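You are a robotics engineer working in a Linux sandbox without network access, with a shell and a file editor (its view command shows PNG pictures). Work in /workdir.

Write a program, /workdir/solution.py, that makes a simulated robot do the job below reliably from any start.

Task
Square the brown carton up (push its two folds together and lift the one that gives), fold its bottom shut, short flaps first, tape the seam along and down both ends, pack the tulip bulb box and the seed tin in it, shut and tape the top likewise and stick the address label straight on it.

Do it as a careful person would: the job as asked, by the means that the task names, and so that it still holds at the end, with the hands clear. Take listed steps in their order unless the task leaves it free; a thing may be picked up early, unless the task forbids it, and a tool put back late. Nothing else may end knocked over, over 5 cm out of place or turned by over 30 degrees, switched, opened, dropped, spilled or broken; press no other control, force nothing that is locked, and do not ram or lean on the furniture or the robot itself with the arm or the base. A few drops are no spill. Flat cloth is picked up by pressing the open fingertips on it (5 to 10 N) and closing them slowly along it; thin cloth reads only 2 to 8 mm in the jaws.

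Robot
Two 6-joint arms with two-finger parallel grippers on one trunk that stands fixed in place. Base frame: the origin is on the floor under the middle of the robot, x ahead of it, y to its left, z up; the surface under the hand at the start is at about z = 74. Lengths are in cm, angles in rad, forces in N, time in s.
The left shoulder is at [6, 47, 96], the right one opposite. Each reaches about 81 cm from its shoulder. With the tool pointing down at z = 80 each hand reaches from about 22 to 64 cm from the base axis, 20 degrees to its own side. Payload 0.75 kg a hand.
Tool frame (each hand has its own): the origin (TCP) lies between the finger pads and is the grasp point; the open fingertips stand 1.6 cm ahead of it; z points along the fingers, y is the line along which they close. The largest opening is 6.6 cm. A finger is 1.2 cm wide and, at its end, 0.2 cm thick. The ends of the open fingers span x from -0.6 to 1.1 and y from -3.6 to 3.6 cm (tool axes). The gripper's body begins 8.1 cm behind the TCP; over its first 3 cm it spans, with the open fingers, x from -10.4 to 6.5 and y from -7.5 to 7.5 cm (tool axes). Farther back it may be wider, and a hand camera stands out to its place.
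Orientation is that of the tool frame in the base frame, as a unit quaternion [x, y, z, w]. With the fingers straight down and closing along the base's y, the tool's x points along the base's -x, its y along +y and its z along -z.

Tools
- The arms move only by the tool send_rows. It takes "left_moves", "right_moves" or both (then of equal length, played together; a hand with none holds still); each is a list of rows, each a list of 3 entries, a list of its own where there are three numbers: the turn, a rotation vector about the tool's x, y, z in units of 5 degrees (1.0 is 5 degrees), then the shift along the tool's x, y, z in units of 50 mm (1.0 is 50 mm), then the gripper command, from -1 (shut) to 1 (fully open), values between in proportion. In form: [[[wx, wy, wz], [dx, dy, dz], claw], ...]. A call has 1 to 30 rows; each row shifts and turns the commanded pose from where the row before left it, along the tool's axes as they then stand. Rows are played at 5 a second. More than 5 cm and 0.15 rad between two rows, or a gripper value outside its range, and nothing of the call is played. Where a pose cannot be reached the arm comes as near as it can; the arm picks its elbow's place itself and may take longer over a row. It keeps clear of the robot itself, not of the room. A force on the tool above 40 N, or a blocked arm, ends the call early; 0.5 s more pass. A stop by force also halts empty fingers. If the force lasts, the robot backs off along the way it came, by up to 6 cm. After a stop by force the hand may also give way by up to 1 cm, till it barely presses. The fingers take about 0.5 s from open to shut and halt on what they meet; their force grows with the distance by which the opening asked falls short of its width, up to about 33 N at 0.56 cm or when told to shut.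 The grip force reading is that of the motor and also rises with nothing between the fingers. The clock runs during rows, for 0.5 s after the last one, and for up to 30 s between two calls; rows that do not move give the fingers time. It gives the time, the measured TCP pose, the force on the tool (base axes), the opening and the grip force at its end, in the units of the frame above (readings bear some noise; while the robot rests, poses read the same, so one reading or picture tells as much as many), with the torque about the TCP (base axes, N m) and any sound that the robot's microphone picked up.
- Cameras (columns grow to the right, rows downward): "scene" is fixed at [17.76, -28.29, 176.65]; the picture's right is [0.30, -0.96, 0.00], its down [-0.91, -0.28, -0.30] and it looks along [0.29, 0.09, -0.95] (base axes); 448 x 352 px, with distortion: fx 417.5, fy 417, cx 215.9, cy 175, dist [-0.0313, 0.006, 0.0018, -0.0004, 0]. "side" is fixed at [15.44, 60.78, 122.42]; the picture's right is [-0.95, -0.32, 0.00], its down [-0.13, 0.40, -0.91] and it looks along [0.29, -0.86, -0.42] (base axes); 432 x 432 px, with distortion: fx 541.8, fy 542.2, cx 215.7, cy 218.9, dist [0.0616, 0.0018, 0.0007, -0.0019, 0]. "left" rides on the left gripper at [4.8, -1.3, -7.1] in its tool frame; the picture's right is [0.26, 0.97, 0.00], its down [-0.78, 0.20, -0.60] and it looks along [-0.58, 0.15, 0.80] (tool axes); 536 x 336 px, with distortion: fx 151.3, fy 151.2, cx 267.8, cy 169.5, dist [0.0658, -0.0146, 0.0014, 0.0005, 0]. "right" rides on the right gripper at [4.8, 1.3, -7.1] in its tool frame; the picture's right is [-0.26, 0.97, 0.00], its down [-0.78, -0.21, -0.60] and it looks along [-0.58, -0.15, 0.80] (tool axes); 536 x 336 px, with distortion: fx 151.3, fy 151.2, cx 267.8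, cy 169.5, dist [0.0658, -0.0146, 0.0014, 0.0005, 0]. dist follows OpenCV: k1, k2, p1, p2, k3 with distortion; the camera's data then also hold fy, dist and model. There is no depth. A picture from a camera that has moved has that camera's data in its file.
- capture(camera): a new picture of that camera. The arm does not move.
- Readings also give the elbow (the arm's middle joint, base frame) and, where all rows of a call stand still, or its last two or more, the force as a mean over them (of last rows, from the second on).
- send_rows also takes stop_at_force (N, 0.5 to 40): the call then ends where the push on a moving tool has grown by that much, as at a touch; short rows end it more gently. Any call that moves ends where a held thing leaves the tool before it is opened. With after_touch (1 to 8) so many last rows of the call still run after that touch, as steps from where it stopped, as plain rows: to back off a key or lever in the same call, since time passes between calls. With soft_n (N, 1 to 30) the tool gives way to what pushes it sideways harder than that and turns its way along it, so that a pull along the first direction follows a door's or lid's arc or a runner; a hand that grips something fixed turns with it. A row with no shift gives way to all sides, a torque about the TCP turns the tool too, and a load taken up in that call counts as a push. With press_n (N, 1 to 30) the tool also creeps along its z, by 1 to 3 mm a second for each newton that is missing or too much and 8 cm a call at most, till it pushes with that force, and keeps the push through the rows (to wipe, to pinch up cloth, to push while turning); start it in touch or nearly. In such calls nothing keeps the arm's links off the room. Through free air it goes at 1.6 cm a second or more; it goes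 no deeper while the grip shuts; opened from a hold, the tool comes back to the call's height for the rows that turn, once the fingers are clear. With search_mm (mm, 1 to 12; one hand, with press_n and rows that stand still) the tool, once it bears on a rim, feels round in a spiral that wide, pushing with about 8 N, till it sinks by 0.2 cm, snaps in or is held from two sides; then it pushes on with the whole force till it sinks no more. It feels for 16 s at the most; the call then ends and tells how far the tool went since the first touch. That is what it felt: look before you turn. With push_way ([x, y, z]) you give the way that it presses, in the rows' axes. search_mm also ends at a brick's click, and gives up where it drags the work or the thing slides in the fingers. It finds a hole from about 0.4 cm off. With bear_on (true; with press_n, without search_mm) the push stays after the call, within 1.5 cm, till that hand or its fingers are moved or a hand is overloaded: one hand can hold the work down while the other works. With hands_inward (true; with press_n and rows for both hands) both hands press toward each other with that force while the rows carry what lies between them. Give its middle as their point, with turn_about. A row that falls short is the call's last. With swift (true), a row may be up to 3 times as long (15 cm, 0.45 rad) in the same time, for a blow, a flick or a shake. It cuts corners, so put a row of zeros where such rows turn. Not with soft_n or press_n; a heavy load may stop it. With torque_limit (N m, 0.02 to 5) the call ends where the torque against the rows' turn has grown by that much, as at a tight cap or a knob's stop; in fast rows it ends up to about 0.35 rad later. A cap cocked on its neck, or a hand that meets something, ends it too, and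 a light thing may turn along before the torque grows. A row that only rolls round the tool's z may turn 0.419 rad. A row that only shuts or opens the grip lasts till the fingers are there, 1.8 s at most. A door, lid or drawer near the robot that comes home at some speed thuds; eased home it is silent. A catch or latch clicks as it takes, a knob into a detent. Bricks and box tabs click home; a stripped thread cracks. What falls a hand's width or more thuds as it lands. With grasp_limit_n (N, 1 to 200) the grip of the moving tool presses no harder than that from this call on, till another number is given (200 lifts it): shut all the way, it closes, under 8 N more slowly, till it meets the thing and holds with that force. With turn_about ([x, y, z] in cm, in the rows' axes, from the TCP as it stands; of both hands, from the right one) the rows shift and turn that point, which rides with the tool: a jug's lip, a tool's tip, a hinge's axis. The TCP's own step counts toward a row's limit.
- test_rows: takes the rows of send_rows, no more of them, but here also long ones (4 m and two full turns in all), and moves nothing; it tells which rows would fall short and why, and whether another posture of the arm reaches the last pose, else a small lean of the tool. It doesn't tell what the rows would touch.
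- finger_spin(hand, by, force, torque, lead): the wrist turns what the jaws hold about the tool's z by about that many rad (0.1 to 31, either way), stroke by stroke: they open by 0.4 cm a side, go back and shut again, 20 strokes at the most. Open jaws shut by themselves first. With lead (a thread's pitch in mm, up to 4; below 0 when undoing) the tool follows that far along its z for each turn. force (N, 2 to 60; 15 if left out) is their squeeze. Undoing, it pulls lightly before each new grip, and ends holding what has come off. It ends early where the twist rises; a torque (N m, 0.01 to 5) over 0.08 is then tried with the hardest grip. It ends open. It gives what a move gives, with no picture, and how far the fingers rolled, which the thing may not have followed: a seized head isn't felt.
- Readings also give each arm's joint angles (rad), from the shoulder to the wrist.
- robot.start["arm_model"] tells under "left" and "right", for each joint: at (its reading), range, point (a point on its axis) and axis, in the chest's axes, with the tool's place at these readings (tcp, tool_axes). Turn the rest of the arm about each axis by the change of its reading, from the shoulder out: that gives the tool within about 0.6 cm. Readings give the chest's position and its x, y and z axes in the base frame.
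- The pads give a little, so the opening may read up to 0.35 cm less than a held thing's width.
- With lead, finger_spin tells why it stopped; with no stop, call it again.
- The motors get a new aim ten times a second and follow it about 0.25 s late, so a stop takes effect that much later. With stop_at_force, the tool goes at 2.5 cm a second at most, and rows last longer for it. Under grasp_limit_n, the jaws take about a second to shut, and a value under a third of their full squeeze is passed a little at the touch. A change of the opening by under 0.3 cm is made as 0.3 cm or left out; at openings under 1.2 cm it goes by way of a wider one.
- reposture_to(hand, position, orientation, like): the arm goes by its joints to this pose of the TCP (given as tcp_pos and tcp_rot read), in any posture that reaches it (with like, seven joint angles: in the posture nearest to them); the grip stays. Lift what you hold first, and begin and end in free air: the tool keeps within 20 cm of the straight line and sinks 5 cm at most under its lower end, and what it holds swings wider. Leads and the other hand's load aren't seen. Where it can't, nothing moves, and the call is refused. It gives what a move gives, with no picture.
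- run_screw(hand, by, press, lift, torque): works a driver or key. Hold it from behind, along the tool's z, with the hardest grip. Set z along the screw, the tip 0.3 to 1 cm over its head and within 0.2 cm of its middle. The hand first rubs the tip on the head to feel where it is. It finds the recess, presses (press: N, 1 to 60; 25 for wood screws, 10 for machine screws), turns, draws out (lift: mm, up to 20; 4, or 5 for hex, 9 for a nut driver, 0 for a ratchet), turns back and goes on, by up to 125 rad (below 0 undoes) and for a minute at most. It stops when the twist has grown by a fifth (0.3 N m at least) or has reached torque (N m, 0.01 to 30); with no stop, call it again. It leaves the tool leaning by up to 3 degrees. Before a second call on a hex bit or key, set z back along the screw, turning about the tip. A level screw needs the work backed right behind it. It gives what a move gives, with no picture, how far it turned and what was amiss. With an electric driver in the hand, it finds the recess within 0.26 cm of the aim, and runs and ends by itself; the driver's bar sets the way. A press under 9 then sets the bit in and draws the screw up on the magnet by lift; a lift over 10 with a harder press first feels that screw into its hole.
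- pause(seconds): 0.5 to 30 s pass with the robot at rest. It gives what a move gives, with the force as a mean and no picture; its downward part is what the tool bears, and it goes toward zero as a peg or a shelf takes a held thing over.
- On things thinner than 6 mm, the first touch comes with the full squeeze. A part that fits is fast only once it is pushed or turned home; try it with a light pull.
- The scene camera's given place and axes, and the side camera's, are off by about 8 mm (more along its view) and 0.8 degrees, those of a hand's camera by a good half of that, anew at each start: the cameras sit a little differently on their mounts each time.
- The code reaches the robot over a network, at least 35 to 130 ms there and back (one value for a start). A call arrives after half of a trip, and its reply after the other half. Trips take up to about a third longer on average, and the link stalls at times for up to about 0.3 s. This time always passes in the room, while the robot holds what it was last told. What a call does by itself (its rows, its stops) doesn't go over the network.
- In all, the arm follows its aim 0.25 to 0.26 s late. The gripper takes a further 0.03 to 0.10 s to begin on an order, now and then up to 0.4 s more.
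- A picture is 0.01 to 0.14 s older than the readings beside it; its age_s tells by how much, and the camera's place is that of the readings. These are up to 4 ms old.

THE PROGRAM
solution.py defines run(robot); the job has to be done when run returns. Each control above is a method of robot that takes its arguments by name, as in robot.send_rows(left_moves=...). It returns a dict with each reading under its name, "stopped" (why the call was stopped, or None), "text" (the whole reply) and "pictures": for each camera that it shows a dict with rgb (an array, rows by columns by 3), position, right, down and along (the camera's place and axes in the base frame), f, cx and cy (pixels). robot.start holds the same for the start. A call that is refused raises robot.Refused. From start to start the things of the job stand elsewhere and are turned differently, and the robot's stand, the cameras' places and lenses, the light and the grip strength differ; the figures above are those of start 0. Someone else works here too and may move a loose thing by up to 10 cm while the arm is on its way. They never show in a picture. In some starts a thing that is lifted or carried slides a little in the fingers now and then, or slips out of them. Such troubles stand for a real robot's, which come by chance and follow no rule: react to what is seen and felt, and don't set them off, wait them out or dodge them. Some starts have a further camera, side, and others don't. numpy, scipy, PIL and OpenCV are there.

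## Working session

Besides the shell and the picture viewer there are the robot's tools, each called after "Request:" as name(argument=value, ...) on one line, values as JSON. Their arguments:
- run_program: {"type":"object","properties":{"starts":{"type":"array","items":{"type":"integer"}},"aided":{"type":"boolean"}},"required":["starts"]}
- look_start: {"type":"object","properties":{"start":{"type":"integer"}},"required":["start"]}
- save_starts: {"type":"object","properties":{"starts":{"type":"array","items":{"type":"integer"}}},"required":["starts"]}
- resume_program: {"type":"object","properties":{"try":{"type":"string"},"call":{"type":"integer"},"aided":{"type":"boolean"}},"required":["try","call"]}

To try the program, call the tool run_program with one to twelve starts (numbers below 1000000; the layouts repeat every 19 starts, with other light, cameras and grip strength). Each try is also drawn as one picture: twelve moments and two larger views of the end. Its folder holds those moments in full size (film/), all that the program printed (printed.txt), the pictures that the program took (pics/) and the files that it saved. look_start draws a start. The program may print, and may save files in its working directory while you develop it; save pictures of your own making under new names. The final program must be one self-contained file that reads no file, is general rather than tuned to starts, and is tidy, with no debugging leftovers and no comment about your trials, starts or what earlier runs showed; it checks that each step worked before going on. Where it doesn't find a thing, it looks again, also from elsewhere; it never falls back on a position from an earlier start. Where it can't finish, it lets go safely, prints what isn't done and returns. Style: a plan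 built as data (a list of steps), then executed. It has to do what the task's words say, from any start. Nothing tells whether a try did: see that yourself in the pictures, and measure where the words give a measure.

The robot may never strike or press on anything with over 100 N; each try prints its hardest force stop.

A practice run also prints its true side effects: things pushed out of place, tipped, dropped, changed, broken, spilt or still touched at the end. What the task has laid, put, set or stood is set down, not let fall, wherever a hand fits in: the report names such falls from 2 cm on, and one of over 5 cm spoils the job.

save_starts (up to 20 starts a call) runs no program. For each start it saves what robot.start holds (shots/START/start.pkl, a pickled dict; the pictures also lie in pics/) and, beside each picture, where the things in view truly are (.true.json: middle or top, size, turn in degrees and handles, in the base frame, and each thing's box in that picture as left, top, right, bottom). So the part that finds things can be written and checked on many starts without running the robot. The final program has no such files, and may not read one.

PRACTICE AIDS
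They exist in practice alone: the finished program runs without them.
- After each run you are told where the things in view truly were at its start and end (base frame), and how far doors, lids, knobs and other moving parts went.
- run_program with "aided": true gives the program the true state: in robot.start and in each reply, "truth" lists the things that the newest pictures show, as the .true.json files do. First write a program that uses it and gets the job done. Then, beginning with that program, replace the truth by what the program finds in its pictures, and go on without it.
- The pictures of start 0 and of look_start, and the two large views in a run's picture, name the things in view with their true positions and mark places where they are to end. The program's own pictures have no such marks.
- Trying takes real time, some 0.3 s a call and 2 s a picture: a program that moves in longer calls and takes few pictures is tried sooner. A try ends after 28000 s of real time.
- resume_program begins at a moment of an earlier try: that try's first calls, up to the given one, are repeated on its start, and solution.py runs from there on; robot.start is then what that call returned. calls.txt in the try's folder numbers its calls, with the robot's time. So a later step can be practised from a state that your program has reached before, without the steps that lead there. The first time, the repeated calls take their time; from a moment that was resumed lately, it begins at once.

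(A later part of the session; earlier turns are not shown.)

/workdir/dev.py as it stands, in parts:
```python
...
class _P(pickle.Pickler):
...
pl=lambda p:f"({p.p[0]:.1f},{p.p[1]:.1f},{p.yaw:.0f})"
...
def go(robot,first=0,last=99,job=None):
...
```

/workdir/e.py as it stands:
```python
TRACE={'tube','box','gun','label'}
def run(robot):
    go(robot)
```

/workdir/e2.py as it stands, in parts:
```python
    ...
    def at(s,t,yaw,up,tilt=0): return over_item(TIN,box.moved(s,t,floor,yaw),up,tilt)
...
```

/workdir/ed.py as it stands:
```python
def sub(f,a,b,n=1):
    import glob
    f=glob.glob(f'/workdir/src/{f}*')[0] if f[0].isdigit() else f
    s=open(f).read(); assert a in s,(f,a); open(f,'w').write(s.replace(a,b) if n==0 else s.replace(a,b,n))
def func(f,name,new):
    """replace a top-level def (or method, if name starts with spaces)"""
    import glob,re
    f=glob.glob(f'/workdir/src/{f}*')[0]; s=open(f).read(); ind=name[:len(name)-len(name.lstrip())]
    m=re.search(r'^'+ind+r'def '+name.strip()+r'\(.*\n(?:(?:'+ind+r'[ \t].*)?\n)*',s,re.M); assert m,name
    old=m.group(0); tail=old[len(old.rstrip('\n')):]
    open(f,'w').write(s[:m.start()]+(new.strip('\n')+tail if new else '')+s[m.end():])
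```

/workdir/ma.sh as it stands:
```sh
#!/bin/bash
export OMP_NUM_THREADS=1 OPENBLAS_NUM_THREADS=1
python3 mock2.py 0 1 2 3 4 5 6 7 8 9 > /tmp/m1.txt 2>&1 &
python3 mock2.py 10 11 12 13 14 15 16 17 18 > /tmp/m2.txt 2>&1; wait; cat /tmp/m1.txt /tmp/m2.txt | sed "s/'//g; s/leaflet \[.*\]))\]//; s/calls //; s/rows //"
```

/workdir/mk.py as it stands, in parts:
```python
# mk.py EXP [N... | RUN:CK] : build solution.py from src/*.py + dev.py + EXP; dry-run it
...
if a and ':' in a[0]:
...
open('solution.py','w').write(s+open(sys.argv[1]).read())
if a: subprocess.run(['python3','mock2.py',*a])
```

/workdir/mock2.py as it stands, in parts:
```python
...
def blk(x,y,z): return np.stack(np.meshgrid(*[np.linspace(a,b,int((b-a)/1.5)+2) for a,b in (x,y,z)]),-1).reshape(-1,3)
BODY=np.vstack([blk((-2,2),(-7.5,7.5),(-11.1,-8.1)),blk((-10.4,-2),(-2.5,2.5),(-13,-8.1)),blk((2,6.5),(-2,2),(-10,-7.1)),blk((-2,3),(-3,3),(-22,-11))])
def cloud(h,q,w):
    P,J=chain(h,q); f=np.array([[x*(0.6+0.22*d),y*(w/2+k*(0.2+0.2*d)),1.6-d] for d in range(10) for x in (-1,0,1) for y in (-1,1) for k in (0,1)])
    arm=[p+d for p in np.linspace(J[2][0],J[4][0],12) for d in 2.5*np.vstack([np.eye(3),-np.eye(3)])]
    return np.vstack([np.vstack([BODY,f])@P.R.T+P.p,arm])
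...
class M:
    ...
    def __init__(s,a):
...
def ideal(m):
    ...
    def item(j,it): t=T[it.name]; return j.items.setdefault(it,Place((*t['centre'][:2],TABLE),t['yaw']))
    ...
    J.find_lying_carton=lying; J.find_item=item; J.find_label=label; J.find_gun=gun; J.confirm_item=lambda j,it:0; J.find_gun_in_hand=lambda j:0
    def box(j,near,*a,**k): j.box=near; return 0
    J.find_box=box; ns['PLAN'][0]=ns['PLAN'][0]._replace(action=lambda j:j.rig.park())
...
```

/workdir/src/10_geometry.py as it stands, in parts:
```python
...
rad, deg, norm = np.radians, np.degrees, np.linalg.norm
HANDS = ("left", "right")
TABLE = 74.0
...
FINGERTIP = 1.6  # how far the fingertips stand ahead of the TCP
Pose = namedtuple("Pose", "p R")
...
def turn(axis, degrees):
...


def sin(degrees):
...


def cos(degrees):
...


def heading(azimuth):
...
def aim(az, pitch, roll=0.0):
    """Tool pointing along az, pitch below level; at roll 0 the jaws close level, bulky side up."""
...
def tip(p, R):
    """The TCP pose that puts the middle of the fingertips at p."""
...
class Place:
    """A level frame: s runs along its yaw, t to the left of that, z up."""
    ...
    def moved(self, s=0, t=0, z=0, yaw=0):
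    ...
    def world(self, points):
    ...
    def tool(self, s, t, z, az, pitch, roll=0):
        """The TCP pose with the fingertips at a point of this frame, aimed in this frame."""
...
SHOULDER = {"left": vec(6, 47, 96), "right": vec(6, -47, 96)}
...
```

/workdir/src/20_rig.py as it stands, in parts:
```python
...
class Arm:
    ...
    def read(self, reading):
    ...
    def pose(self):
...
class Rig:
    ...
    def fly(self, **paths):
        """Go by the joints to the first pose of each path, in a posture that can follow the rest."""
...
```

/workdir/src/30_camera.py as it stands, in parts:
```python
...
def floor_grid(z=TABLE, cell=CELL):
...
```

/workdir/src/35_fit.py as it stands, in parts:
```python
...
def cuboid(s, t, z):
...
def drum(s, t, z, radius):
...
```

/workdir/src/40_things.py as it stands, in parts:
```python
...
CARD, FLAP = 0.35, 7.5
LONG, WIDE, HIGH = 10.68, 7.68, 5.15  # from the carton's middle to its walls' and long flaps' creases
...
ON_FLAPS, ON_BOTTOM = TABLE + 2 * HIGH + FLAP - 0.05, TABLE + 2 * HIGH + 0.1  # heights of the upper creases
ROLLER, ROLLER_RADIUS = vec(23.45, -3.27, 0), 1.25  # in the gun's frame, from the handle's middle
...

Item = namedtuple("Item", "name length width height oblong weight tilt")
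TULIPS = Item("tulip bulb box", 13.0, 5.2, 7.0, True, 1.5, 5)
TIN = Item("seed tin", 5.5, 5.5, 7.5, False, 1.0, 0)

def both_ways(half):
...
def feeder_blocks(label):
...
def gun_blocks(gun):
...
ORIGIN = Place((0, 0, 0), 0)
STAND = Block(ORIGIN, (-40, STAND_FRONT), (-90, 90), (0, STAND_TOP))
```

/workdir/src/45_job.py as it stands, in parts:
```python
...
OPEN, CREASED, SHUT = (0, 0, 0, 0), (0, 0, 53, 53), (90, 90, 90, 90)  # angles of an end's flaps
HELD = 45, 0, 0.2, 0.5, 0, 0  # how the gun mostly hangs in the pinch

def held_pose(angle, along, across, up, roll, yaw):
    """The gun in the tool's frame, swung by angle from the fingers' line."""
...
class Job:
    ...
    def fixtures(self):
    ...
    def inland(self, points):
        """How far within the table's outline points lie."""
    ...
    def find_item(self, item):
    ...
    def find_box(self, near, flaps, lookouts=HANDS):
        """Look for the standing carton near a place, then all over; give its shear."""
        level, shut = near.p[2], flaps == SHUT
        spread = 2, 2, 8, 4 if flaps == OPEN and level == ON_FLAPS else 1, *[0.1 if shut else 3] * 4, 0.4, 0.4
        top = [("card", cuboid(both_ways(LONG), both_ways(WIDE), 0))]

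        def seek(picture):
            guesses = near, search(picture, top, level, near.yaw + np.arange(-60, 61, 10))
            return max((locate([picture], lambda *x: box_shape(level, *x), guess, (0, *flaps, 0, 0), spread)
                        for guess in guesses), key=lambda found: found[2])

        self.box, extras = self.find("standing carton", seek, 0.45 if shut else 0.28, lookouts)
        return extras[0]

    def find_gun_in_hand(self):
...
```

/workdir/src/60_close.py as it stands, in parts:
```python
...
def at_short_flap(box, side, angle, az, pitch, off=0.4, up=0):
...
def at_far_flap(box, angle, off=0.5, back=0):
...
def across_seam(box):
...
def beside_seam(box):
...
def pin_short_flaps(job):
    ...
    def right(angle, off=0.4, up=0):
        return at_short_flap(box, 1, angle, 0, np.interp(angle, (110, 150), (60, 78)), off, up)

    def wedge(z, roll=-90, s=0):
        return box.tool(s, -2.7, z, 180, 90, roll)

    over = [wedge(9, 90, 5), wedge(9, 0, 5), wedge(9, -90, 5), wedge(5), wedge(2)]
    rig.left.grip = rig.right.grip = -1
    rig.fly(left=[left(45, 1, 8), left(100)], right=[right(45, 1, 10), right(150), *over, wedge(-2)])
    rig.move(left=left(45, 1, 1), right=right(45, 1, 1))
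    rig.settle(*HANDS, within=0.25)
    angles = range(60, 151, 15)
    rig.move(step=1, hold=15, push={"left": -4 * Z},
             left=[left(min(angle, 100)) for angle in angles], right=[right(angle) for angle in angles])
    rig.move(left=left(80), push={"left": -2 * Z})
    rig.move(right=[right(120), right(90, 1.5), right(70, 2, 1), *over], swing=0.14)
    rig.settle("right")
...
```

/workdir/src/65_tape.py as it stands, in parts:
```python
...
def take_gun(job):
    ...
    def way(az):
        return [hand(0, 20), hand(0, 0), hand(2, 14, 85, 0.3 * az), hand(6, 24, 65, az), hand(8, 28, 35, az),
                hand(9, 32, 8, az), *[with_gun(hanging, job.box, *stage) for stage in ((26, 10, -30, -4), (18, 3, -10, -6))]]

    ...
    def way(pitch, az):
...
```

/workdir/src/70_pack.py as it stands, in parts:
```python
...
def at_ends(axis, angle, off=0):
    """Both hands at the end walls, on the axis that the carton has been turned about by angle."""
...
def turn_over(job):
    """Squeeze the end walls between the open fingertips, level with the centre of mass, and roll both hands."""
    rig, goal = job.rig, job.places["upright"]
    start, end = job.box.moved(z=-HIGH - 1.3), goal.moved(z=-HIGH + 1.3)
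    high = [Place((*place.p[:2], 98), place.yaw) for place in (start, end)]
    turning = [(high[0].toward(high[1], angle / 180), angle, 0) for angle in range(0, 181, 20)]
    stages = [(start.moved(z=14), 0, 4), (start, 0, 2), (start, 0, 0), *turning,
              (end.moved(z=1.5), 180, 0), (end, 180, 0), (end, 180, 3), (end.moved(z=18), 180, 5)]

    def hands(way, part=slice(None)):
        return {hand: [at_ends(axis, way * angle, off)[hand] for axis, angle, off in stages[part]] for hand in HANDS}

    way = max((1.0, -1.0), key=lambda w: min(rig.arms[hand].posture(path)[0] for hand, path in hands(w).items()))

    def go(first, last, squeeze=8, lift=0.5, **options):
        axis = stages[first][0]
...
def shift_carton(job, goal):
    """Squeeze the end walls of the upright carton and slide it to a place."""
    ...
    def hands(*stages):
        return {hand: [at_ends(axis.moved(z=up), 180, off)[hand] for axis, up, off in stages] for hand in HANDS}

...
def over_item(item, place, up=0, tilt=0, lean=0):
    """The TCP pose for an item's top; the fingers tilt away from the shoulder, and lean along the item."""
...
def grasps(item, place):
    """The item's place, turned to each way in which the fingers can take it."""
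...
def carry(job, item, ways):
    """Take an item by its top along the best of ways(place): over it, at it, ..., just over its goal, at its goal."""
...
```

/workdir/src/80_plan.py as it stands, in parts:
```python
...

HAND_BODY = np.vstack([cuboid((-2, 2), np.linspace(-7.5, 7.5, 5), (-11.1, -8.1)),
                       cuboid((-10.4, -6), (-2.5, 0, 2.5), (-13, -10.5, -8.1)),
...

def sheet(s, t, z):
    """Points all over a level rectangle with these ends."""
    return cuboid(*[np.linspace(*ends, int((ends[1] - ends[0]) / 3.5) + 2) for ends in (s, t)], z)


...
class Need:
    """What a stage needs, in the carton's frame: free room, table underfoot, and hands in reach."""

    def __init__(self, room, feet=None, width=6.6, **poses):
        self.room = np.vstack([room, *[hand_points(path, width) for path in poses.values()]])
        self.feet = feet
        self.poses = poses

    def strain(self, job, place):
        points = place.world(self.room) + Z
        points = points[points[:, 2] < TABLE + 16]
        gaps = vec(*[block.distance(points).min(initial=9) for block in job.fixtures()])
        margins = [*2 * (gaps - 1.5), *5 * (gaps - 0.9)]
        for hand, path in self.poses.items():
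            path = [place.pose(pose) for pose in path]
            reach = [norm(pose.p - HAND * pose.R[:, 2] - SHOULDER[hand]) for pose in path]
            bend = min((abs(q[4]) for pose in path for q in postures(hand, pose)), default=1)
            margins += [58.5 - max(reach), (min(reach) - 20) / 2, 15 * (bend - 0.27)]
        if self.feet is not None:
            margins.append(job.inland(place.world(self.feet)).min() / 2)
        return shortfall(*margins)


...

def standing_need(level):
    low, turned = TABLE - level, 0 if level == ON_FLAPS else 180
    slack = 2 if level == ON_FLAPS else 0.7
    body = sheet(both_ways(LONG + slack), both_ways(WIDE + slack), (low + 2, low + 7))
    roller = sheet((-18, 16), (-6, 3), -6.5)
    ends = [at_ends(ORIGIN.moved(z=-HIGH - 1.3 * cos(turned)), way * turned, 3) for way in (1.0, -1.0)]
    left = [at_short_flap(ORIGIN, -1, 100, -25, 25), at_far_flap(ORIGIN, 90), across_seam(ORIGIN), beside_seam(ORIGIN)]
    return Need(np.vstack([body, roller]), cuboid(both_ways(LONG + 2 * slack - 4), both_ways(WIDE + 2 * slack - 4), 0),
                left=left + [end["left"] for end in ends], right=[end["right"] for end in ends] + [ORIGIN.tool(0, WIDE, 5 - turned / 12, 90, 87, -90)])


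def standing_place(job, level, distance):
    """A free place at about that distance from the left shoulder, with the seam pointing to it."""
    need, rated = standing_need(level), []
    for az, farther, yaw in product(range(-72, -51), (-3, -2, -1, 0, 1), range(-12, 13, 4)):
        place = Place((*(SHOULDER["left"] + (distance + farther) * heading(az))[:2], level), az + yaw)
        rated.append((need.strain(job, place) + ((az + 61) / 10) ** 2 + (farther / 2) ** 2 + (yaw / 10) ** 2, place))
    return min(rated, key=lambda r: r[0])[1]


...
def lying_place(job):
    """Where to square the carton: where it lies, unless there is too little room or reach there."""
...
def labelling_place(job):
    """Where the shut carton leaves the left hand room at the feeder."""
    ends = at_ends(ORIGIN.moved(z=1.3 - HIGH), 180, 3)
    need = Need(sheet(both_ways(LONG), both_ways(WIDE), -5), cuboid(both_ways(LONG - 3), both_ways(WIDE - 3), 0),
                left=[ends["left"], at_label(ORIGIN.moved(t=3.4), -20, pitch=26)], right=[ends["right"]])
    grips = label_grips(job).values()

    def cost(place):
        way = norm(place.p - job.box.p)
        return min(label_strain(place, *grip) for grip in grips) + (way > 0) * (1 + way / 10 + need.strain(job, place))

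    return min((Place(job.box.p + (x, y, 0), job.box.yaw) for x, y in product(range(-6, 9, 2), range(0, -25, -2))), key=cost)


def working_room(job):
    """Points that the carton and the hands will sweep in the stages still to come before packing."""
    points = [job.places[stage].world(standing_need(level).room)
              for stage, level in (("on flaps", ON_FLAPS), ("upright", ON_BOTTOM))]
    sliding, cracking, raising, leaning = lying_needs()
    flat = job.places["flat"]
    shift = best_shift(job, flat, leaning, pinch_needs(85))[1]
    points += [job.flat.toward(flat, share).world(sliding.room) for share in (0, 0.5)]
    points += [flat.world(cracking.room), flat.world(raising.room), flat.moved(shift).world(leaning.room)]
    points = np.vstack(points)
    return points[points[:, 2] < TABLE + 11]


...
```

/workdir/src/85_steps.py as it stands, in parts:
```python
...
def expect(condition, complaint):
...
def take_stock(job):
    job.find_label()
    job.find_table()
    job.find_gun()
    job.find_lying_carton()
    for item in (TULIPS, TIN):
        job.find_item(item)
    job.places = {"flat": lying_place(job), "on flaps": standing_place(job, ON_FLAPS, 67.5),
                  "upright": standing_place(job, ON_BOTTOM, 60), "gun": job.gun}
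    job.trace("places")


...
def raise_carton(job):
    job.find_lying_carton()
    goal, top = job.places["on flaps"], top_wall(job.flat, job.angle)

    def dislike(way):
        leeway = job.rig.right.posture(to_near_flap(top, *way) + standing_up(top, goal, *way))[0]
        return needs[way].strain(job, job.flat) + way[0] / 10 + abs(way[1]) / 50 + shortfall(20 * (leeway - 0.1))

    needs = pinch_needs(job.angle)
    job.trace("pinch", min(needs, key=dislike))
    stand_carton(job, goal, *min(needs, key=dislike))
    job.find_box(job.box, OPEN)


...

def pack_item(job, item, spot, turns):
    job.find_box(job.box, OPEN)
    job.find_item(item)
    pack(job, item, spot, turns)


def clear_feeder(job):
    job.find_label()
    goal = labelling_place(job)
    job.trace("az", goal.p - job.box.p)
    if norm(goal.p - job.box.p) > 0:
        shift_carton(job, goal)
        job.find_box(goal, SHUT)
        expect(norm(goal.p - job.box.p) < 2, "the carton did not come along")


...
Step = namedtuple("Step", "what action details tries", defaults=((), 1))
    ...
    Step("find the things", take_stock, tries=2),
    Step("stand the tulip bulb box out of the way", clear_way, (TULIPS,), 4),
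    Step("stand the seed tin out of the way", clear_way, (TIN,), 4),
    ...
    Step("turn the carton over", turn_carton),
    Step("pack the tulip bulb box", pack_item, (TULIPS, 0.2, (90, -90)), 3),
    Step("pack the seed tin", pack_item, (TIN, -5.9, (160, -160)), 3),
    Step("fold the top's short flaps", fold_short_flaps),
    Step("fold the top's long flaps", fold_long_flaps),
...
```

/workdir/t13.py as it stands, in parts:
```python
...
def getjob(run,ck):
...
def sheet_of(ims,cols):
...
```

```bash
cd /workdir && python3 - <<'E'
from ed import *
import re
s=open('src/80_plan.py').read()
a=s.index('HAND_BODY ='); b=s.index('def sheet(')
s=s[:a]+'''HAND_BODY = np.vstack([cuboid((-1.3, 1.3), np.linspace(-7.5, 7.5, 5), (-9.8, -7.5)),
                       cuboid((-10.6, -6), (-2.3, 0, 2.3), (-14, -10)),
                       cuboid(6.5, (-2, 2), (-9.4, -7.1)), cuboid((-2.5, 2.5), (-3, 3), (-22, -18, -14))])


def hand_points(poses, width=6.6):
    fingers = [cuboid(both_ways(0.6 + 0.28 * back), both_ways(width / 2 + 0.2 + 0.33 * back), FINGERTIP - back)
               for back in (0, 3, 6)]
    return np.vstack([np.vstack([HAND_BODY, *fingers]) @ pose.R.T + pose.p for pose in poses])


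'''+s[b:]
open('src/80_plan.py','w').write(s)
func('80','standing_need','''
@cache
def standing_need(level, closing):
    """For setting the carton down with its upper creases at level, and, if closing, for folding and taping them."""
    low, turned, slack = TABLE - level, *((0, 2) if level == ON_FLAPS else (180, 0.7))
    room = [sheet(both_ways(LONG + slack), both_ways(WIDE + slack), (low + 2, low + 7))]
    feet = cuboid(both_ways(LONG + 2 * slack - 4), both_ways(WIDE + 2 * slack - 4), 0)
    left, right = ([at_ends(ORIGIN.moved(z=-HIGH - 1.3 * cos(turned)), way * turned, 3)[hand] for way in (1.0, -1.0)]
                   for hand in HANDS)
    if level == ON_FLAPS:
        right += [ORIGIN.tool(0, WIDE, 5, 90, 87, -90)]
    if closing:
        stages = (-15, 3, -5), (-15, -5, 0), (13, -4.8, -84), (17, -3, -42)
        gun = np.vstack([drum(12.4, 2.5, (-2.5, 2.5), 5.5), cuboid((-6, 0, 6), (-1.2, 1.2), (-1.7, 1.7)),
                         cuboid((22, 24.7), (-4.5, 2), (-3, 0, 3))])
        room += [gun @ pose.R.T + pose.p for pose in (gun_over(ORIGIN, *stage) for stage in stages)]
        right += [with_gun(held_pose(*HELD), ORIGIN, *stage) for stage in stages]
        left += [at_short_flap(ORIGIN, -1, 100, -25, 25), at_far_flap(ORIGIN, 90), across_seam(ORIGIN), beside_seam(ORIGIN)]
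    return Need(np.vstack(room), feet, left=left, right=right)
''')
func('80','standing_place','''
def standing_place(job, stage, distance, also=lambda place: 0):
    """A free place at about that distance from the left shoulder, with the seam pointing to it."""
    level, closing = STANDING[stage]
    need, rated = standing_need(level, closing), []
    for az, farther, yaw in product(range(-76, -51), (-6, -4.5, -3, -2, -1, 0, 1, 2), range(-12, 13, 4)):
        place = Place((*(SHOULDER["left"] + (distance + farther) * heading(az))[:2], level), az + yaw)
        dislike = ((az + 61) / 10) ** 2 + (farther / (1.5 if farther > 0 else 4)) ** 2 + (yaw / 10) ** 2
        rated.append((need.strain(job, place) + also(place) + dislike, place))
    return min(rated, key=lambda r: r[0])[1]
''')
sub('80','''HAND_BODY = np''','''STANDING = {"bottom": (ON_FLAPS, True), "packing": (ON_BOTTOM, False), "top": (ON_BOTTOM, True)}
HAND_BODY = np''')
sub('80','''    points = [job.places[stage].world(standing_need(level).room)
              for stage, level in (("on flaps", ON_FLAPS), ("upright", ON_BOTTOM))]''','''    points = [job.places[stage].world(standing_need(*STANDING[stage]).room) for stage in ("bottom", "packing")]''')
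sub('85','''    job.places = {"flat": lying_place(job), "on flaps": standing_place(job, ON_FLAPS, 67.5),
                  "upright": standing_place(job, ON_BOTTOM, 60), "gun": job.gun}''','''    job.places = {"flat": lying_place(job), "bottom": standing_place(job, "bottom", 67.5),
                  "packing": standing_place(job, "packing", 59), "top": standing_place(job, "top", 66), "gun": job.gun}''')
sub('85','job.places["on flaps"]','job.places["bottom"]')
sub('70','job.places["upright"]','job.places["packing"]')
func('65','with_gun','''
def gun_over(box, s, z, lean, t=0):
    """The gun's pose with the roller's middle at a point over the seam; it leans back by lean."""
    R = box.R @ turn(Y, -lean) @ np.column_stack([-Z, -X, Y])
    return Pose(box.at(s, t, z) - R @ ROLLER, R)


def with_gun(held, box, *stage):
    gun = gun_over(box, *stage)
    R = gun.R @ held.R.T
    return Pose(gun.p - R @ held.p, R)
''')
sub('45','HELD = 45,','HELD = 38,')
sub('85','''def clear_feeder(job):''','''def bring_carton(job, goal):
    shift_carton(job, goal)
    job.find_box(goal, job.flaps)
    expect(norm(goal.p - job.box.p) < 2 and abs(goal.yaw - job.box.yaw) < 6, "the carton did not come along")


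def place_for_closing(job):
    job.find_box(job.box, OPEN)
    bring_carton(job, job.places["top"])


def clear_feeder(job):''')
sub('85','''        shift_carton(job, goal)
        job.find_box(goal, SHUT)
        expect(norm(goal.p - job.box.p) < 2, "the carton did not come along")
''','''        bring_carton(job, goal)
''')
sub('45','''        return extras[0]
''','''        self.flaps = flaps
        return extras[0]
''')
sub('85','''    Step("fold the top's short flaps"''','''    Step("slide the carton to where both arms reach it", place_for_closing, tries=3),
    Step("fold the top's short flaps"''')
func('70','pack','''
def pack(job, item):
    """Stand an item in the carton, with the hand turned so that its rail passes between the flaps."""
    box, floor = job.box, -2 * HIGH + 1.5 * CARD
    spot, turned, tilt, lean = item.stowage

    def ways(place):
        for start, yaw in product(grasps(item, place), (turned, -turned)):
            t = 8.6 * sin(lean) * sin(yaw)
            inside = [over_item(item, box.moved(s, t, floor, yaw), *stage, lean) for s, *stage in (
                (min(spot, -4.5), 19.5, 12), (min(spot, -3), 9, 7), (spot, 3.2, tilt), (spot, 0, tilt))]
            yield [over_item(item, start, *stage, lean) for stage in ((8, 0), (-0.2, 0), (8, 2), (19.5, 12))] + inside

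    carry(job, item, ways)
    job.items[item] = box.moved(spot, 0, floor, turned)
''')
sub('40','''Item = namedtuple("Item", "name length width height oblong weight tilt")
TULIPS = Item("tulip bulb box", 13.0, 5.2, 7.0, True, 1.5, 5)
TIN = Item("seed tin", 5.5, 5.5, 7.5, False, 1.0, 0)''','''# An item's stowage: how far right of the carton's middle it goes, and the turn, tilt and lean of the hand there.
Item = namedtuple("Item", "name length width height oblong weight stowage")
TULIPS = Item("tulip bulb box", 13.0, 5.2, 7.0, True, 1.5, (0.2, 90, 4, 0))
TIN = Item("seed tin", 5.5, 5.5, 7.5, False, 1.0, (-5.9, 141, 0, 16))''')
func('85','pack_item','''
def pack_item(job, item):
    job.find_box(job.box, OPEN)
    job.find_item(item)
    pack(job, item)
''')
sub('85','(TULIPS, 0.2, (90, -90))','(TULIPS,)'); sub('85','(TIN, -5.9, (160, -160))','(TIN,)')
sub('mock2.py',"BODY=np.vstack([blk((-2,2),(-7.5,7.5),(-11.1,-8.1)),blk((-10.4,-2),(-2.5,2.5),(-13,-8.1)),blk((2,6.5),(-2,2),(-10,-7.1)),blk((-2,3),(-3,3),(-22,-11))])","BODY=np.vstack([blk((-1.3,1.3),(-7.5,7.5),(-9.8,-7.5)),blk((-10.6,-2),(-2.3,2.3),(-14,-10)),blk((2,6.5),(-2,2),(-9.4,-7.1)),blk((-2.5,2.5),(-3,3),(-22,-10))])")
sub('mock2.py',"x*(0.6+0.22*d),y*(w/2+k*(0.2+0.2*d))","x*(0.6+0.28*min(d,7)),y*(w/2+k*(0.2+0.33*min(d,6)))")
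sub('mock2.py',"j.box=near; return 0","j.box=near; j.flaps=a[0]; return 0")
E
python3 mk.py e.py; time P=1 ./ma.sh | sed 's/flat: //; s/gun: ([^)]*)//; s/from ([^)]*)//; s/pinch \[[^]]*\]//; s/  */ /g'
```

```text
0 429 3136 15s {7.stand_carton r stand: 0.5, 23.take_label l box: 0.6} places {(38.0,-8.0,-95), bottom: (38.7,-12.0,-61), packing: (39.0,-1.9,-64), top: (39.0,-10.2,-64), } az [ 2. -8. 0.] az [-20 12]
1 429 3132 15s {7.stand_carton r stand: 0.6} places {(38.0,-10.0,-90), bottom: (38.7,-12.0,-61), packing: (39.0,-1.9,-64), top: (40.4,-8.1,-62), } az [ 0. -8. 0.] az [-20 12]
2 370 2737 14s {13.go l stand: 0.7, 14.carry l room: 0.01, 20.shift_hold l room: 0.0, 20.let_go l room: 0.0} places {(32.0,-6.0,-92), bottom: (34.1,-13.3,-69), packing: (32.7,-7.8,-76), top: (31.8,-13.8,-79), } Trouble with tape the top: the left hand cannot reach [ 38. -12. 86.] GAVE UP at 20
3 416 3022 15s {7.stand_carton r stand: 0.5} places {(34.0,0.0,-83), bottom: (38.7,-12.0,-61), packing: (34.6,-4.6,-73), top: (37.9,-13.0,-66), } az [0. 0. 0.] az [-20 12]
4 401 2932 14s {7.stand_carton r stand: 0.5, 13.go r gun: 0.4} places {(38.0,1.2,-96), bottom: (38.2,-11.2,-61), packing: (39.0,-1.9,-64), top: (38.5,-11.6,-65), } az [0. 0. 0.] az [-20 12]
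5 429 3107 16s {23.stick_label l room: 0.0} places {(38.0,-6.0,-83), bottom: (38.7,-12.0,-61), packing: (39.0,-1.9,-64), top: (40.4,-8.1,-62), } az [ 6. -10. 0.] az [-30 12]
6 415 3001 15s {5.crack_carton r gun: 0.5, 7.stand_carton r stand: 0.6, 18.fold_far_flap l feeder: 0.5, 18.fold_near_flap l feeder: 0.5, 18.shift_hold l feeder: 0.5} places {(36.0,-8.0,-82), bottom: (38.7,-12.0,-61), packing: (34.6,-4.6,-73), top: (39.0,-10.2,-64), } az [0. 0. 0.] az [-20 20]
7 416 3030 15s {18.fold_far_flap l feeder: 0.4, 18.fold_near_flap l feeder: 0.4, 18.shift_hold l feeder: 0.4} places {(32.0,4.0,-88), bottom: (38.7,-12.0,-61), packing: (34.6,-4.6,-73), top: (39.0,-10.2,-64), } az [0. 0. 0.] az [-20 12]
8 416 2992 16s {5.crack_carton r gun: 0.6, 7.stand_carton r stand: 0.3, 18.fold_far_flap l feeder: 0.4, 18.fold_near_flap l feeder: 0.4, 18.shift_hold l feeder: 0.4, 23.take_label l stand: -0.0} places {(34.0,-8.0,-81), bottom: (37.7,-12.6,-62), packing: (34.6,-4.6,-73), top: (39.0,-10.2,-64), } az [0. 0. 0.] az [-30 12]
9 402 2986 16s {7.stand_carton r stand: 0.6, 18.fold_far_flap l feeder: 0.4, 18.fold_near_flap l feeder: 0.4, 18.shift_hold l feeder: 0.4, 23.stick_label r room: 0.0} places {(36.6,-2.6,-85), bottom: (38.7,-12.0,-61), packing: (39.0,-1.9,-64), top: (43.9,-7.1,-59), } az [0. 0. 0.] az [-20 12]
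10 416 3049 15s {18.fold_far_flap l feeder: 0.6, 18.fold_near_flap l feeder: 0.6, 18.shift_hold l feeder: 0.6, 20.roll r leaflet: 0.6, 23.take_label l stand: 0.2, 23.stick_label r room: 0.0} places {(36.0,2.0,-74), bottom: (38.7,-12.0,-61), packing: (39.0,-1.9,-64), top: (44.4,-7.9,-59), } az [0. 0. 0.] az [-20 12]
11 430 3123 15s {2.carry l feeder: -0.1, 13.go l stand: 0.7, 23.take_label l stand: -0.1} places {(34.0,-12.0,-90), bottom: (34.1,-13.3,-69), packing: (33.2,-6.5,-75), top: (34.5,-11.4,-72), } az [ 2. -8. 0.] az [-20 12]
12 415 2998 15s {} places {(34.0,-6.0,-94), bottom: (38.7,-12.0,-61), packing: (34.6,-4.6,-73), top: (32.0,-11.5,-78), } az [0. 0. 0.] az [-20 20]
13 430 3074 15s {6.overbend_carton l room: 0.01, 16.shift_carton l stand: 0.5, 20.lay_tape r room: 0.01} places {(32.0,-10.0,-72), bottom: (30.9,-14.7,-76), packing: (32.3,-6.9,-76), top: (32.3,-6.9,-76), } az [ 2. -14. 0.] az [-20 20]
14 429 3112 15s {7.stand_carton r stand: 0.3} places {(34.0,-12.0,-79), bottom: (37.7,-12.6,-62), packing: (34.6,-4.6,-73), top: (37.0,-9.0,-69), } az [ 2. -4. 0.] az [-20 12]
15 414 3074 16s {} places {(42.0,0.0,-103), bottom: (38.7,-12.0,-61), packing: (39.0,-1.9,-64), top: (34.9,-12.3,-72), } az [0. 0. 0.] az [-20 12]
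16 402 2968 15s {} places {(42.0,-6.0,-90), bottom: (38.7,-12.0,-61), packing: (39.0,-1.9,-64), top: (42.9,-7.7,-60), } az [0. 0. 0.] az [-40 12]
17 338 2595 14s {3.carry l stand: -0.5, 13.go l stand: -2.0, 13.go l feeder: 0.1, 13.turn_over l stand: -1.7, 13.turn_over l feeder: 0.1, 13.go r leaflet: 0.3, 16.shift_carton l stand: -2.0, 16.shift_carton l feeder: 0.1, 16.shift_carton r leaflet: 0.3, 18.shift_hold l room: 0.01, 18.let_go l room: 0.0} places {(42.0,-4.0,-90), bottom: (38.7,-12.0,-61), packing: (38.1,-2.5,-53), top: (31.5,-16.0,-80), } Trouble with fold the tops long flaps: the left hand cannot reach [ 32. -20. 86.] GAVE UP at 18
18 416 3041 16s {7.stand_carton r stand: 0.5, 23.take_label l box: 0.6} places {(38.0,-2.0,-91), bottom: (38.7,-12.0,-61), packing: (39.0,-1.9,-64), top: (34.9,-12.3,-72), } az [0. 0. 0.] az [-40 12]
real	2m33.325s
user	4m45.365s
sys	0m0.927s
```

```bash
cd /workdir && cat > e3.py <<'E'
def run(robot):
    job=go(robot,0,2); import sys
    f=io.BytesIO(); _P(f).dump(job); os.makedirs('runs/mock',exist_ok=True); open(f"runs/mock/ck_{sys._getframe(1).f_globals['A']}.bin",'wb').write(zlib.compress(f.getvalue()))
E
python3 mk.py e3.py; ./ma.sh | cut -c1-30 | tr '\n' ' '
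cat > lay4.py <<'E'
from t13 import *
def lay(n,j,places):
    k=4; im=Image.new('RGB',(k*95,k*62),'white'); d=ImageDraw.Draw(im); f=lambda p:((28-p[1])*k,(74-p[0])*k)
    def rect(pl,h,c): d.polygon([f(pl.at(a*h[0],b*h[1])) for a,b in ((1,1),(1,-1),(-1,-1),(-1,1))],outline=c)
    G=floor_grid(cell=1.0).reshape(-1,3)
    for p in G[j.inland(G)>0]: d.point(f(p),fill='green')
    for b in j.fixtures(): rect(b.place,b.half,'black')
    for (nm,p),c in zip(places.items(),('red','blue','magenta','orange')): rect(p,(LONG,WIDE),c)
    d.text((3,3),str(n),fill='black'); return im
if __name__=='__main__':
    ims=[]
    for n in map(int,sys.argv[1:]):
        j=getjob('mock',n); ims.append(lay(n,j,{k:j.places[k] for k in ('bottom','packing','top')}))
    sheet_of(ims,4)
E
python3 lay4.py 2 6 7 9 10 11 13 17
```

```text
0 4 13 7s {} 1 4 25 7s {} 2 4 12 7s {} 3 4 10 7s {} 4 4 39 7s {} 5 4 12 7s {} 6 4 12 7s {} 7 4 37 7s {} 8 4 14 7s {} 9 4 29 7s {} 10 4 35 7s {} 11 4 17 7s {} 12 4 9 7s {} 13 4 15 7s {} 14 4 15 7s {} 15 4 10 7s {} 16 4 25 7s {} 17 4 12 7s {} 18 4 31 7s {} 
```

View /workdir/v/a.png

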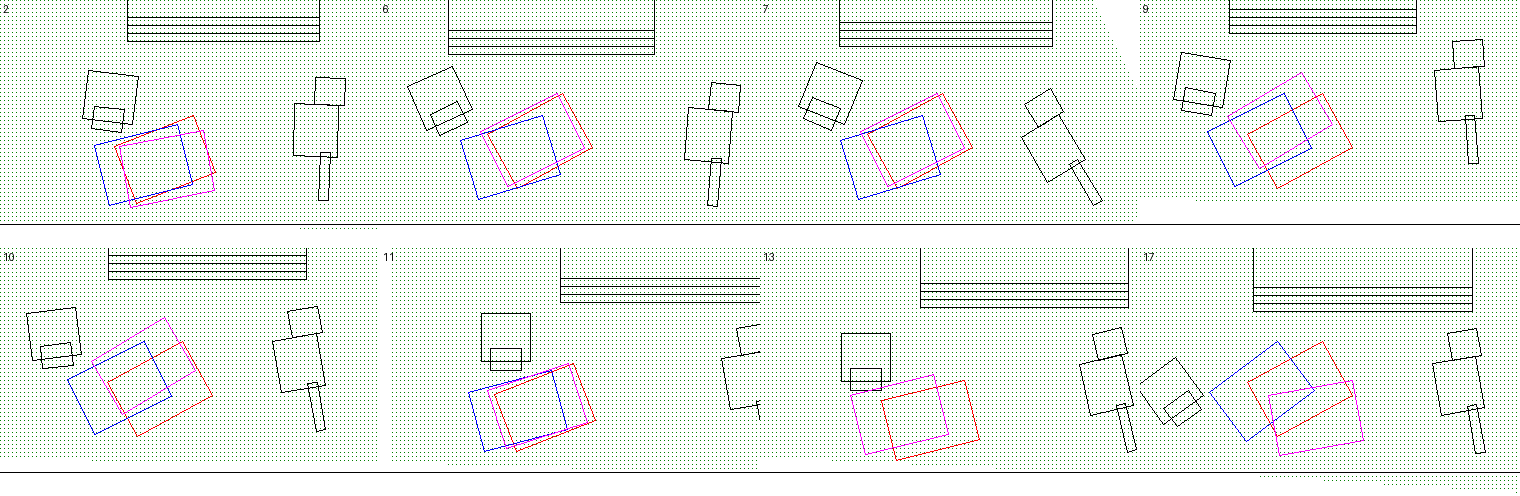

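```bash
cd /workdir && python3 - <<'E'
from ed import *
sub('80','cuboid(6.5, (-2, 2), (-9.4, -7.1))','cuboid(6.5, (-2, 2), -8.3), cuboid(5.3, (-2, 2), -7.2),\n                      ')
sub('80',',\n                      , cuboid((-2.5',',\n                       cuboid((-2.5')
sub('mock2.py','blk((2,6.5),(-2,2),(-9.4,-7.1))','blk((2,5.3),(-2,2),(-9.3,-7.2)),blk((6.4,6.5),(-2,2),(-8.4,-8.3))')
sub('80','''    def __init__(self, room, feet=None, width=6.6, **poses):''','''    def __init__(self, room, feet=None, width=6.6, taping=False, **poses):''')
sub('80','''        self.feet = feet
        self.poses = poses
''','''        self.feet, self.taping, self.poses = feet, taping, poses
''')
sub('80','for block in job.fixtures()])\n        margins','for block in job.fixtures(not self.taping)])\n        margins')
func('45','    fixtures','''
    def fixtures(self, with_gun=True):
        return [STAND, *self.leaflet, *feeder_blocks(self.label), *(gun_blocks(self.gun) if with_gun else ())]
''')
func('80','standing_need','''
def standing_needs(level):
    """With the upper creases at level: for setting the carton down, for folding its flaps, and for taping them."""
    low, turned, slack = TABLE - level, *((0, 2) if level == ON_FLAPS else (180, 1))
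    body = sheet(both_ways(LONG + slack), both_ways(WIDE + slack), (low + 2, low + 5))
    feet = cuboid(both_ways(LONG + 2 * slack - 4), both_ways(WIDE + 2 * slack - 4), 0)
    left, right = ([at_ends(ORIGIN.moved(z=-HIGH - 1.3 * cos(turned)), way * turned, 3, turned / 10)[hand] for way in (1.0, -1.0)]
                   for hand in HANDS)
    holds = [across_seam(ORIGIN), beside_seam(ORIGIN)]
    stages = (-15, 3, -5), (-15, -5, 0), (13, -4.8, -84), (17, -3, -42)
    gun = np.vstack([drum(12.4, 2.5, (-2.5, 2.5), 5.5), cuboid((-6, 0, 6), (-1.2, 1.2), (-1.7, 1.7)),
                     cuboid((22, 24.7), (-4.5, 2), (-3, 0, 3))])
    return (Need(body, feet, left=left, right=right + [ORIGIN.tool(0, WIDE, 5, 90, 87, -90)] * (level == ON_FLAPS)),
            Need(Z, left=[at_short_flap(ORIGIN, -1, 100, -25, 25), at_far_flap(ORIGIN, 90), *holds]),
            Need(np.vstack([gun @ pose.R.T + pose.p for pose in (gun_over(ORIGIN, *stage) for stage in stages)]), taping=True,
                 right=[with_gun(held_pose(*HELD), ORIGIN, *stage) for stage in stages]))
''')
func('80','standing_place','''
def standing_place(job, level, needs, distance, slew):
    """A free place at about that distance from the left shoulder, with the seam pointing to it within slew."""
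    rated = []
    for az, farther, yaw in product(range(-76, -51), (-6, -4.5, -3, -2, -1, 0, 1, 2), range(-slew, 13, 4)):
        place = Place((*(SHOULDER["left"] + (distance + farther) * heading(az))[:2], level), az + yaw)
        dislike = ((az + 61) / 10) ** 2 + (farther / (1.5 if farther > 0 else 4)) ** 2 + (1.2 * yaw / slew) ** 2
        rated.append((sum(need.strain(job, place) for need in needs) + dislike, place))
    return min(rated, key=lambda r: r[0])[1]
''')
sub('80','''STANDING = {"bottom": (ON_FLAPS, True), "packing": (ON_BOTTOM, False), "top": (ON_BOTTOM, True)}
''','')
sub('80','''    points = [job.places[stage].world(standing_need(*STANDING[stage]).room) for stage in ("bottom", "packing")]''','''    points = [job.places["bottom"].world(need.room) for need in standing_needs(ON_FLAPS)]
    points += [job.places["packing"].world(standing_needs(ON_BOTTOM)[0].room)]''')
sub('85','''    job.places = {"flat": lying_place(job), "bottom": standing_place(job, "bottom", 67.5),
                  "packing": standing_place(job, "packing", 59), "top": standing_place(job, "top", 66), "gun": job.gun}''','''    job.places = {"gun": job.gun, "flat": lying_place(job),
                  "bottom": standing_place(job, ON_FLAPS, standing_needs(ON_FLAPS), 67.5, 12),
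                  "packing": standing_place(job, ON_BOTTOM, standing_needs(ON_BOTTOM)[:1], 59, 24),
                  "top": standing_place(job, ON_BOTTOM, standing_needs(ON_BOTTOM), 66.5, 12)}''')
func('70','at_ends','''
def at_ends(axis, angle, off=0, steeper=0):
    """Both hands at the end walls, on the axis that the carton has been turned about by angle."""
    return {hand: tip(axis.at(side * (LONG + CARD / 2 + off)),
                      turn(axis.way(1), angle + lead) @ aim(axis.yaw + 90 + 90 * side, pitch * cos(angle + lead), 180))
            for hand, side, pitch, lead in (("left", -1, 15 + steeper, np.copysign(15, angle)), ("right", 1, 20 + steeper / 2, 0))}
''')
sub('70','''angle, 0) for angle in range(0, 181, 20)]
    stages = [(start.moved(z=14), 0, 4), (start, 0, 2), (start, 0, 0), *turning,
              (end.moved(z=1.5), 180, 0), (end, 180, 0), (end, 180, 3), (end.moved(z=18), 180, 5)]''','''angle) for angle in range(0, 181, 20)]
    stages = [(start.moved(z=14), 0, 4), (start, 0, 2), (start, 0), *turning,
              (end.moved(z=1.5), 180, 0, 18), (end, 180, 0, 18), (end, 180, 3, 18), (end.moved(z=18), 180, 5, 10)]''')
sub('70','''[at_ends(axis, way * angle, off)[hand] for axis, angle, off in stages[part]]''','''[at_ends(axis, way * angle, *more)[hand] for axis, angle, *more in stages[part]]''')
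sub('70','''at_ends(axis.moved(z=up), 180, off)[hand]''','''at_ends(axis.moved(z=up), 180, off, 18)[hand]''')
sub('80','''at_ends(ORIGIN.moved(z=1.3 - HIGH), 180, 3)''','''at_ends(ORIGIN.moved(z=1.3 - HIGH), 180, 3, 18)''')
sub('60','''rig.fly(left=[left(45, 1, 8), left(100)], right=''','''rig.fly(left=[left(45, 1, 8), left(100), at_far_flap(box, 0, 2.5, 12), at_far_flap(box, 90), across_seam(box), beside_seam(box)],
            right=''')
E
python3 mk.py e.py; time P=1 ./ma.sh | sed 's/flat: //; s/gun: ([^)]*)//; s/from ([^)]*)//; s/pinch \[[^]]*\]//; s/  */ /g; s/7.stand_carton r stand: 0.[3-9]//'
```

```text
0 429 3140 17s {} places {, (38.0,-8.0,-95), bottom: (38.7,-12.0,-61), packing: (37.3,-3.0,-66), top: (39.3,-10.6,-60)} az [ 0. -8. 0.] az [-20 12]
1 401 2946 16s {, 23.take_label l box: 0.2} places {, (38.0,-10.0,-90), bottom: (38.7,-12.0,-61), packing: (37.3,-3.0,-66), top: (39.3,-10.6,-60)} az [0. 0. 0.] az [-40 12]
2 416 2923 17s {23.take_label l box: 0.1} places {, (32.0,-6.0,-92), bottom: (34.1,-13.3,-69), packing: (30.9,-6.5,-85), top: (32.8,-10.6,-77)} az [0. 0. 0.] az [-30 12]
3 416 3027 16s {} places {, (34.0,0.0,-83), bottom: (38.7,-12.0,-61), packing: (37.3,-3.0,-66), top: (39.3,-10.6,-60)} az [0. 0. 0.] az [-20 12]
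4 401 2930 16s {, 13.go r gun: 0.4} places {, (38.0,1.2,-96), bottom: (38.2,-11.2,-61), packing: (37.3,-3.0,-66), top: (39.3,-10.6,-60)} az [0. 0. 0.] az [-20 12]
5 429 3108 16s {23.stick_label l room: 0.01} places {, (38.0,-6.0,-83), bottom: (38.7,-12.0,-61), packing: (37.3,-3.0,-66), top: (39.3,-10.6,-60)} az [ 4. -8. 0.] az [-30 12]
6 415 2995 16s {5.crack_carton r gun: 0.5, , 15.carry l stand: 0.4} places {, (36.0,-8.0,-82), bottom: (38.7,-12.0,-61), packing: (34.6,-4.6,-73), top: (39.3,-10.6,-60)} az [0. 0. 0.] az [-20 20]
7 416 3029 16s {} places {, (32.0,4.0,-88), bottom: (38.7,-12.0,-61), packing: (37.3,-3.0,-66), top: (39.3,-10.6,-60)} az [0. 0. 0.] az [-20 12]
8 416 2980 16s {5.crack_carton r gun: 0.6, , 23.take_label l stand: -0.0} places {, (34.0,-8.0,-81), bottom: (37.7,-12.6,-62), packing: (34.6,-4.6,-73), top: (38.2,-11.2,-65)} az [0. 0. 0.] az [-30 12]
9 402 2963 16s {} places {, (36.6,-2.6,-85), bottom: (38.7,-12.0,-61), packing: (37.3,-3.0,-66), top: (39.3,-10.6,-60)} az [0. 0. 0.] az [-20 12]
10 416 3031 17s {23.take_label l stand: 0.2} places {, (36.0,2.0,-74), bottom: (38.7,-12.0,-61), packing: (37.3,-3.0,-66), top: (39.3,-10.6,-60)} az [0. 0. 0.] az [-20 12]
11 430 3113 16s {2.carry l feeder: -0.1, 13.go l stand: 0.7, 22.shift_carton l room: 0.02} places {, (34.0,-12.0,-90), bottom: (34.1,-13.3,-69), packing: (32.8,-5.6,-79), top: (33.8,-10.1,-76)} az [ 0. -8. 0.] az [-30 12]
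12 415 2993 17s {15.carry l stand: 0.4} places {, (34.0,-6.0,-94), bottom: (38.7,-12.0,-61), packing: (34.6,-4.6,-73), top: (38.2,-11.2,-65)} az [0. 0. 0.] az [-20 20]
13 419 2952 16s {6.overbend_carton l room: 0.01, 16.shift_carton l stand: 0.7, 20.shift_hold l room: 0.0, 20.lay_tape l room: 0.0} places {, (32.0,-10.0,-72), bottom: (30.9,-14.7,-76), packing: (28.7,-6.4,-87), top: (31.6,-13.3,-79)} az [0. 0. 0.] az [-20 20]
14 415 3009 16s {} places {, (34.0,-12.0,-79), bottom: (37.7,-12.6,-62), packing: (34.6,-4.6,-73), top: (38.2,-11.2,-65)} az [0. 0. 0.] az [-30 12]
15 414 3080 17s {} places {, (42.0,0.0,-103), bottom: (38.7,-12.0,-61), packing: (37.3,-3.0,-66), top: (39.3,-10.6,-60)} az [0. 0. 0.] az [-20 12]
16 402 2963 16s {} places {, (42.0,-6.0,-90), bottom: (38.7,-12.0,-61), packing: (39.0,-1.9,-60), top: (39.3,-10.6,-60)} az [0. 0. 0.] az [-20 12]
17 401 2992 16s {3.carry l stand: -0.5, 14.carry l room: 0.01, 15.carry l stand: 0.4, 23.take_label l stand: -1.4} places {, (40.0,-4.0,-84), bottom: (38.7,-12.0,-61), packing: (27.9,-9.9,-89), top: (37.2,-11.7,-66)} az [0. 0. 0.] az [-10 20] Trouble with stick the label on: the left hand cannot reach [38. -5. 97.] GAVE UP at 23
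18 416 3090 16s {} places {, (38.0,-2.0,-91), bottom: (38.7,-12.0,-61), packing: (37.3,-3.0,-66), top: (39.3,-10.6,-60)} az [ 6. -4. 0.] az [-20 12]
real	2m43.403s
user	5m6.608s
sys	0m1.044s
```

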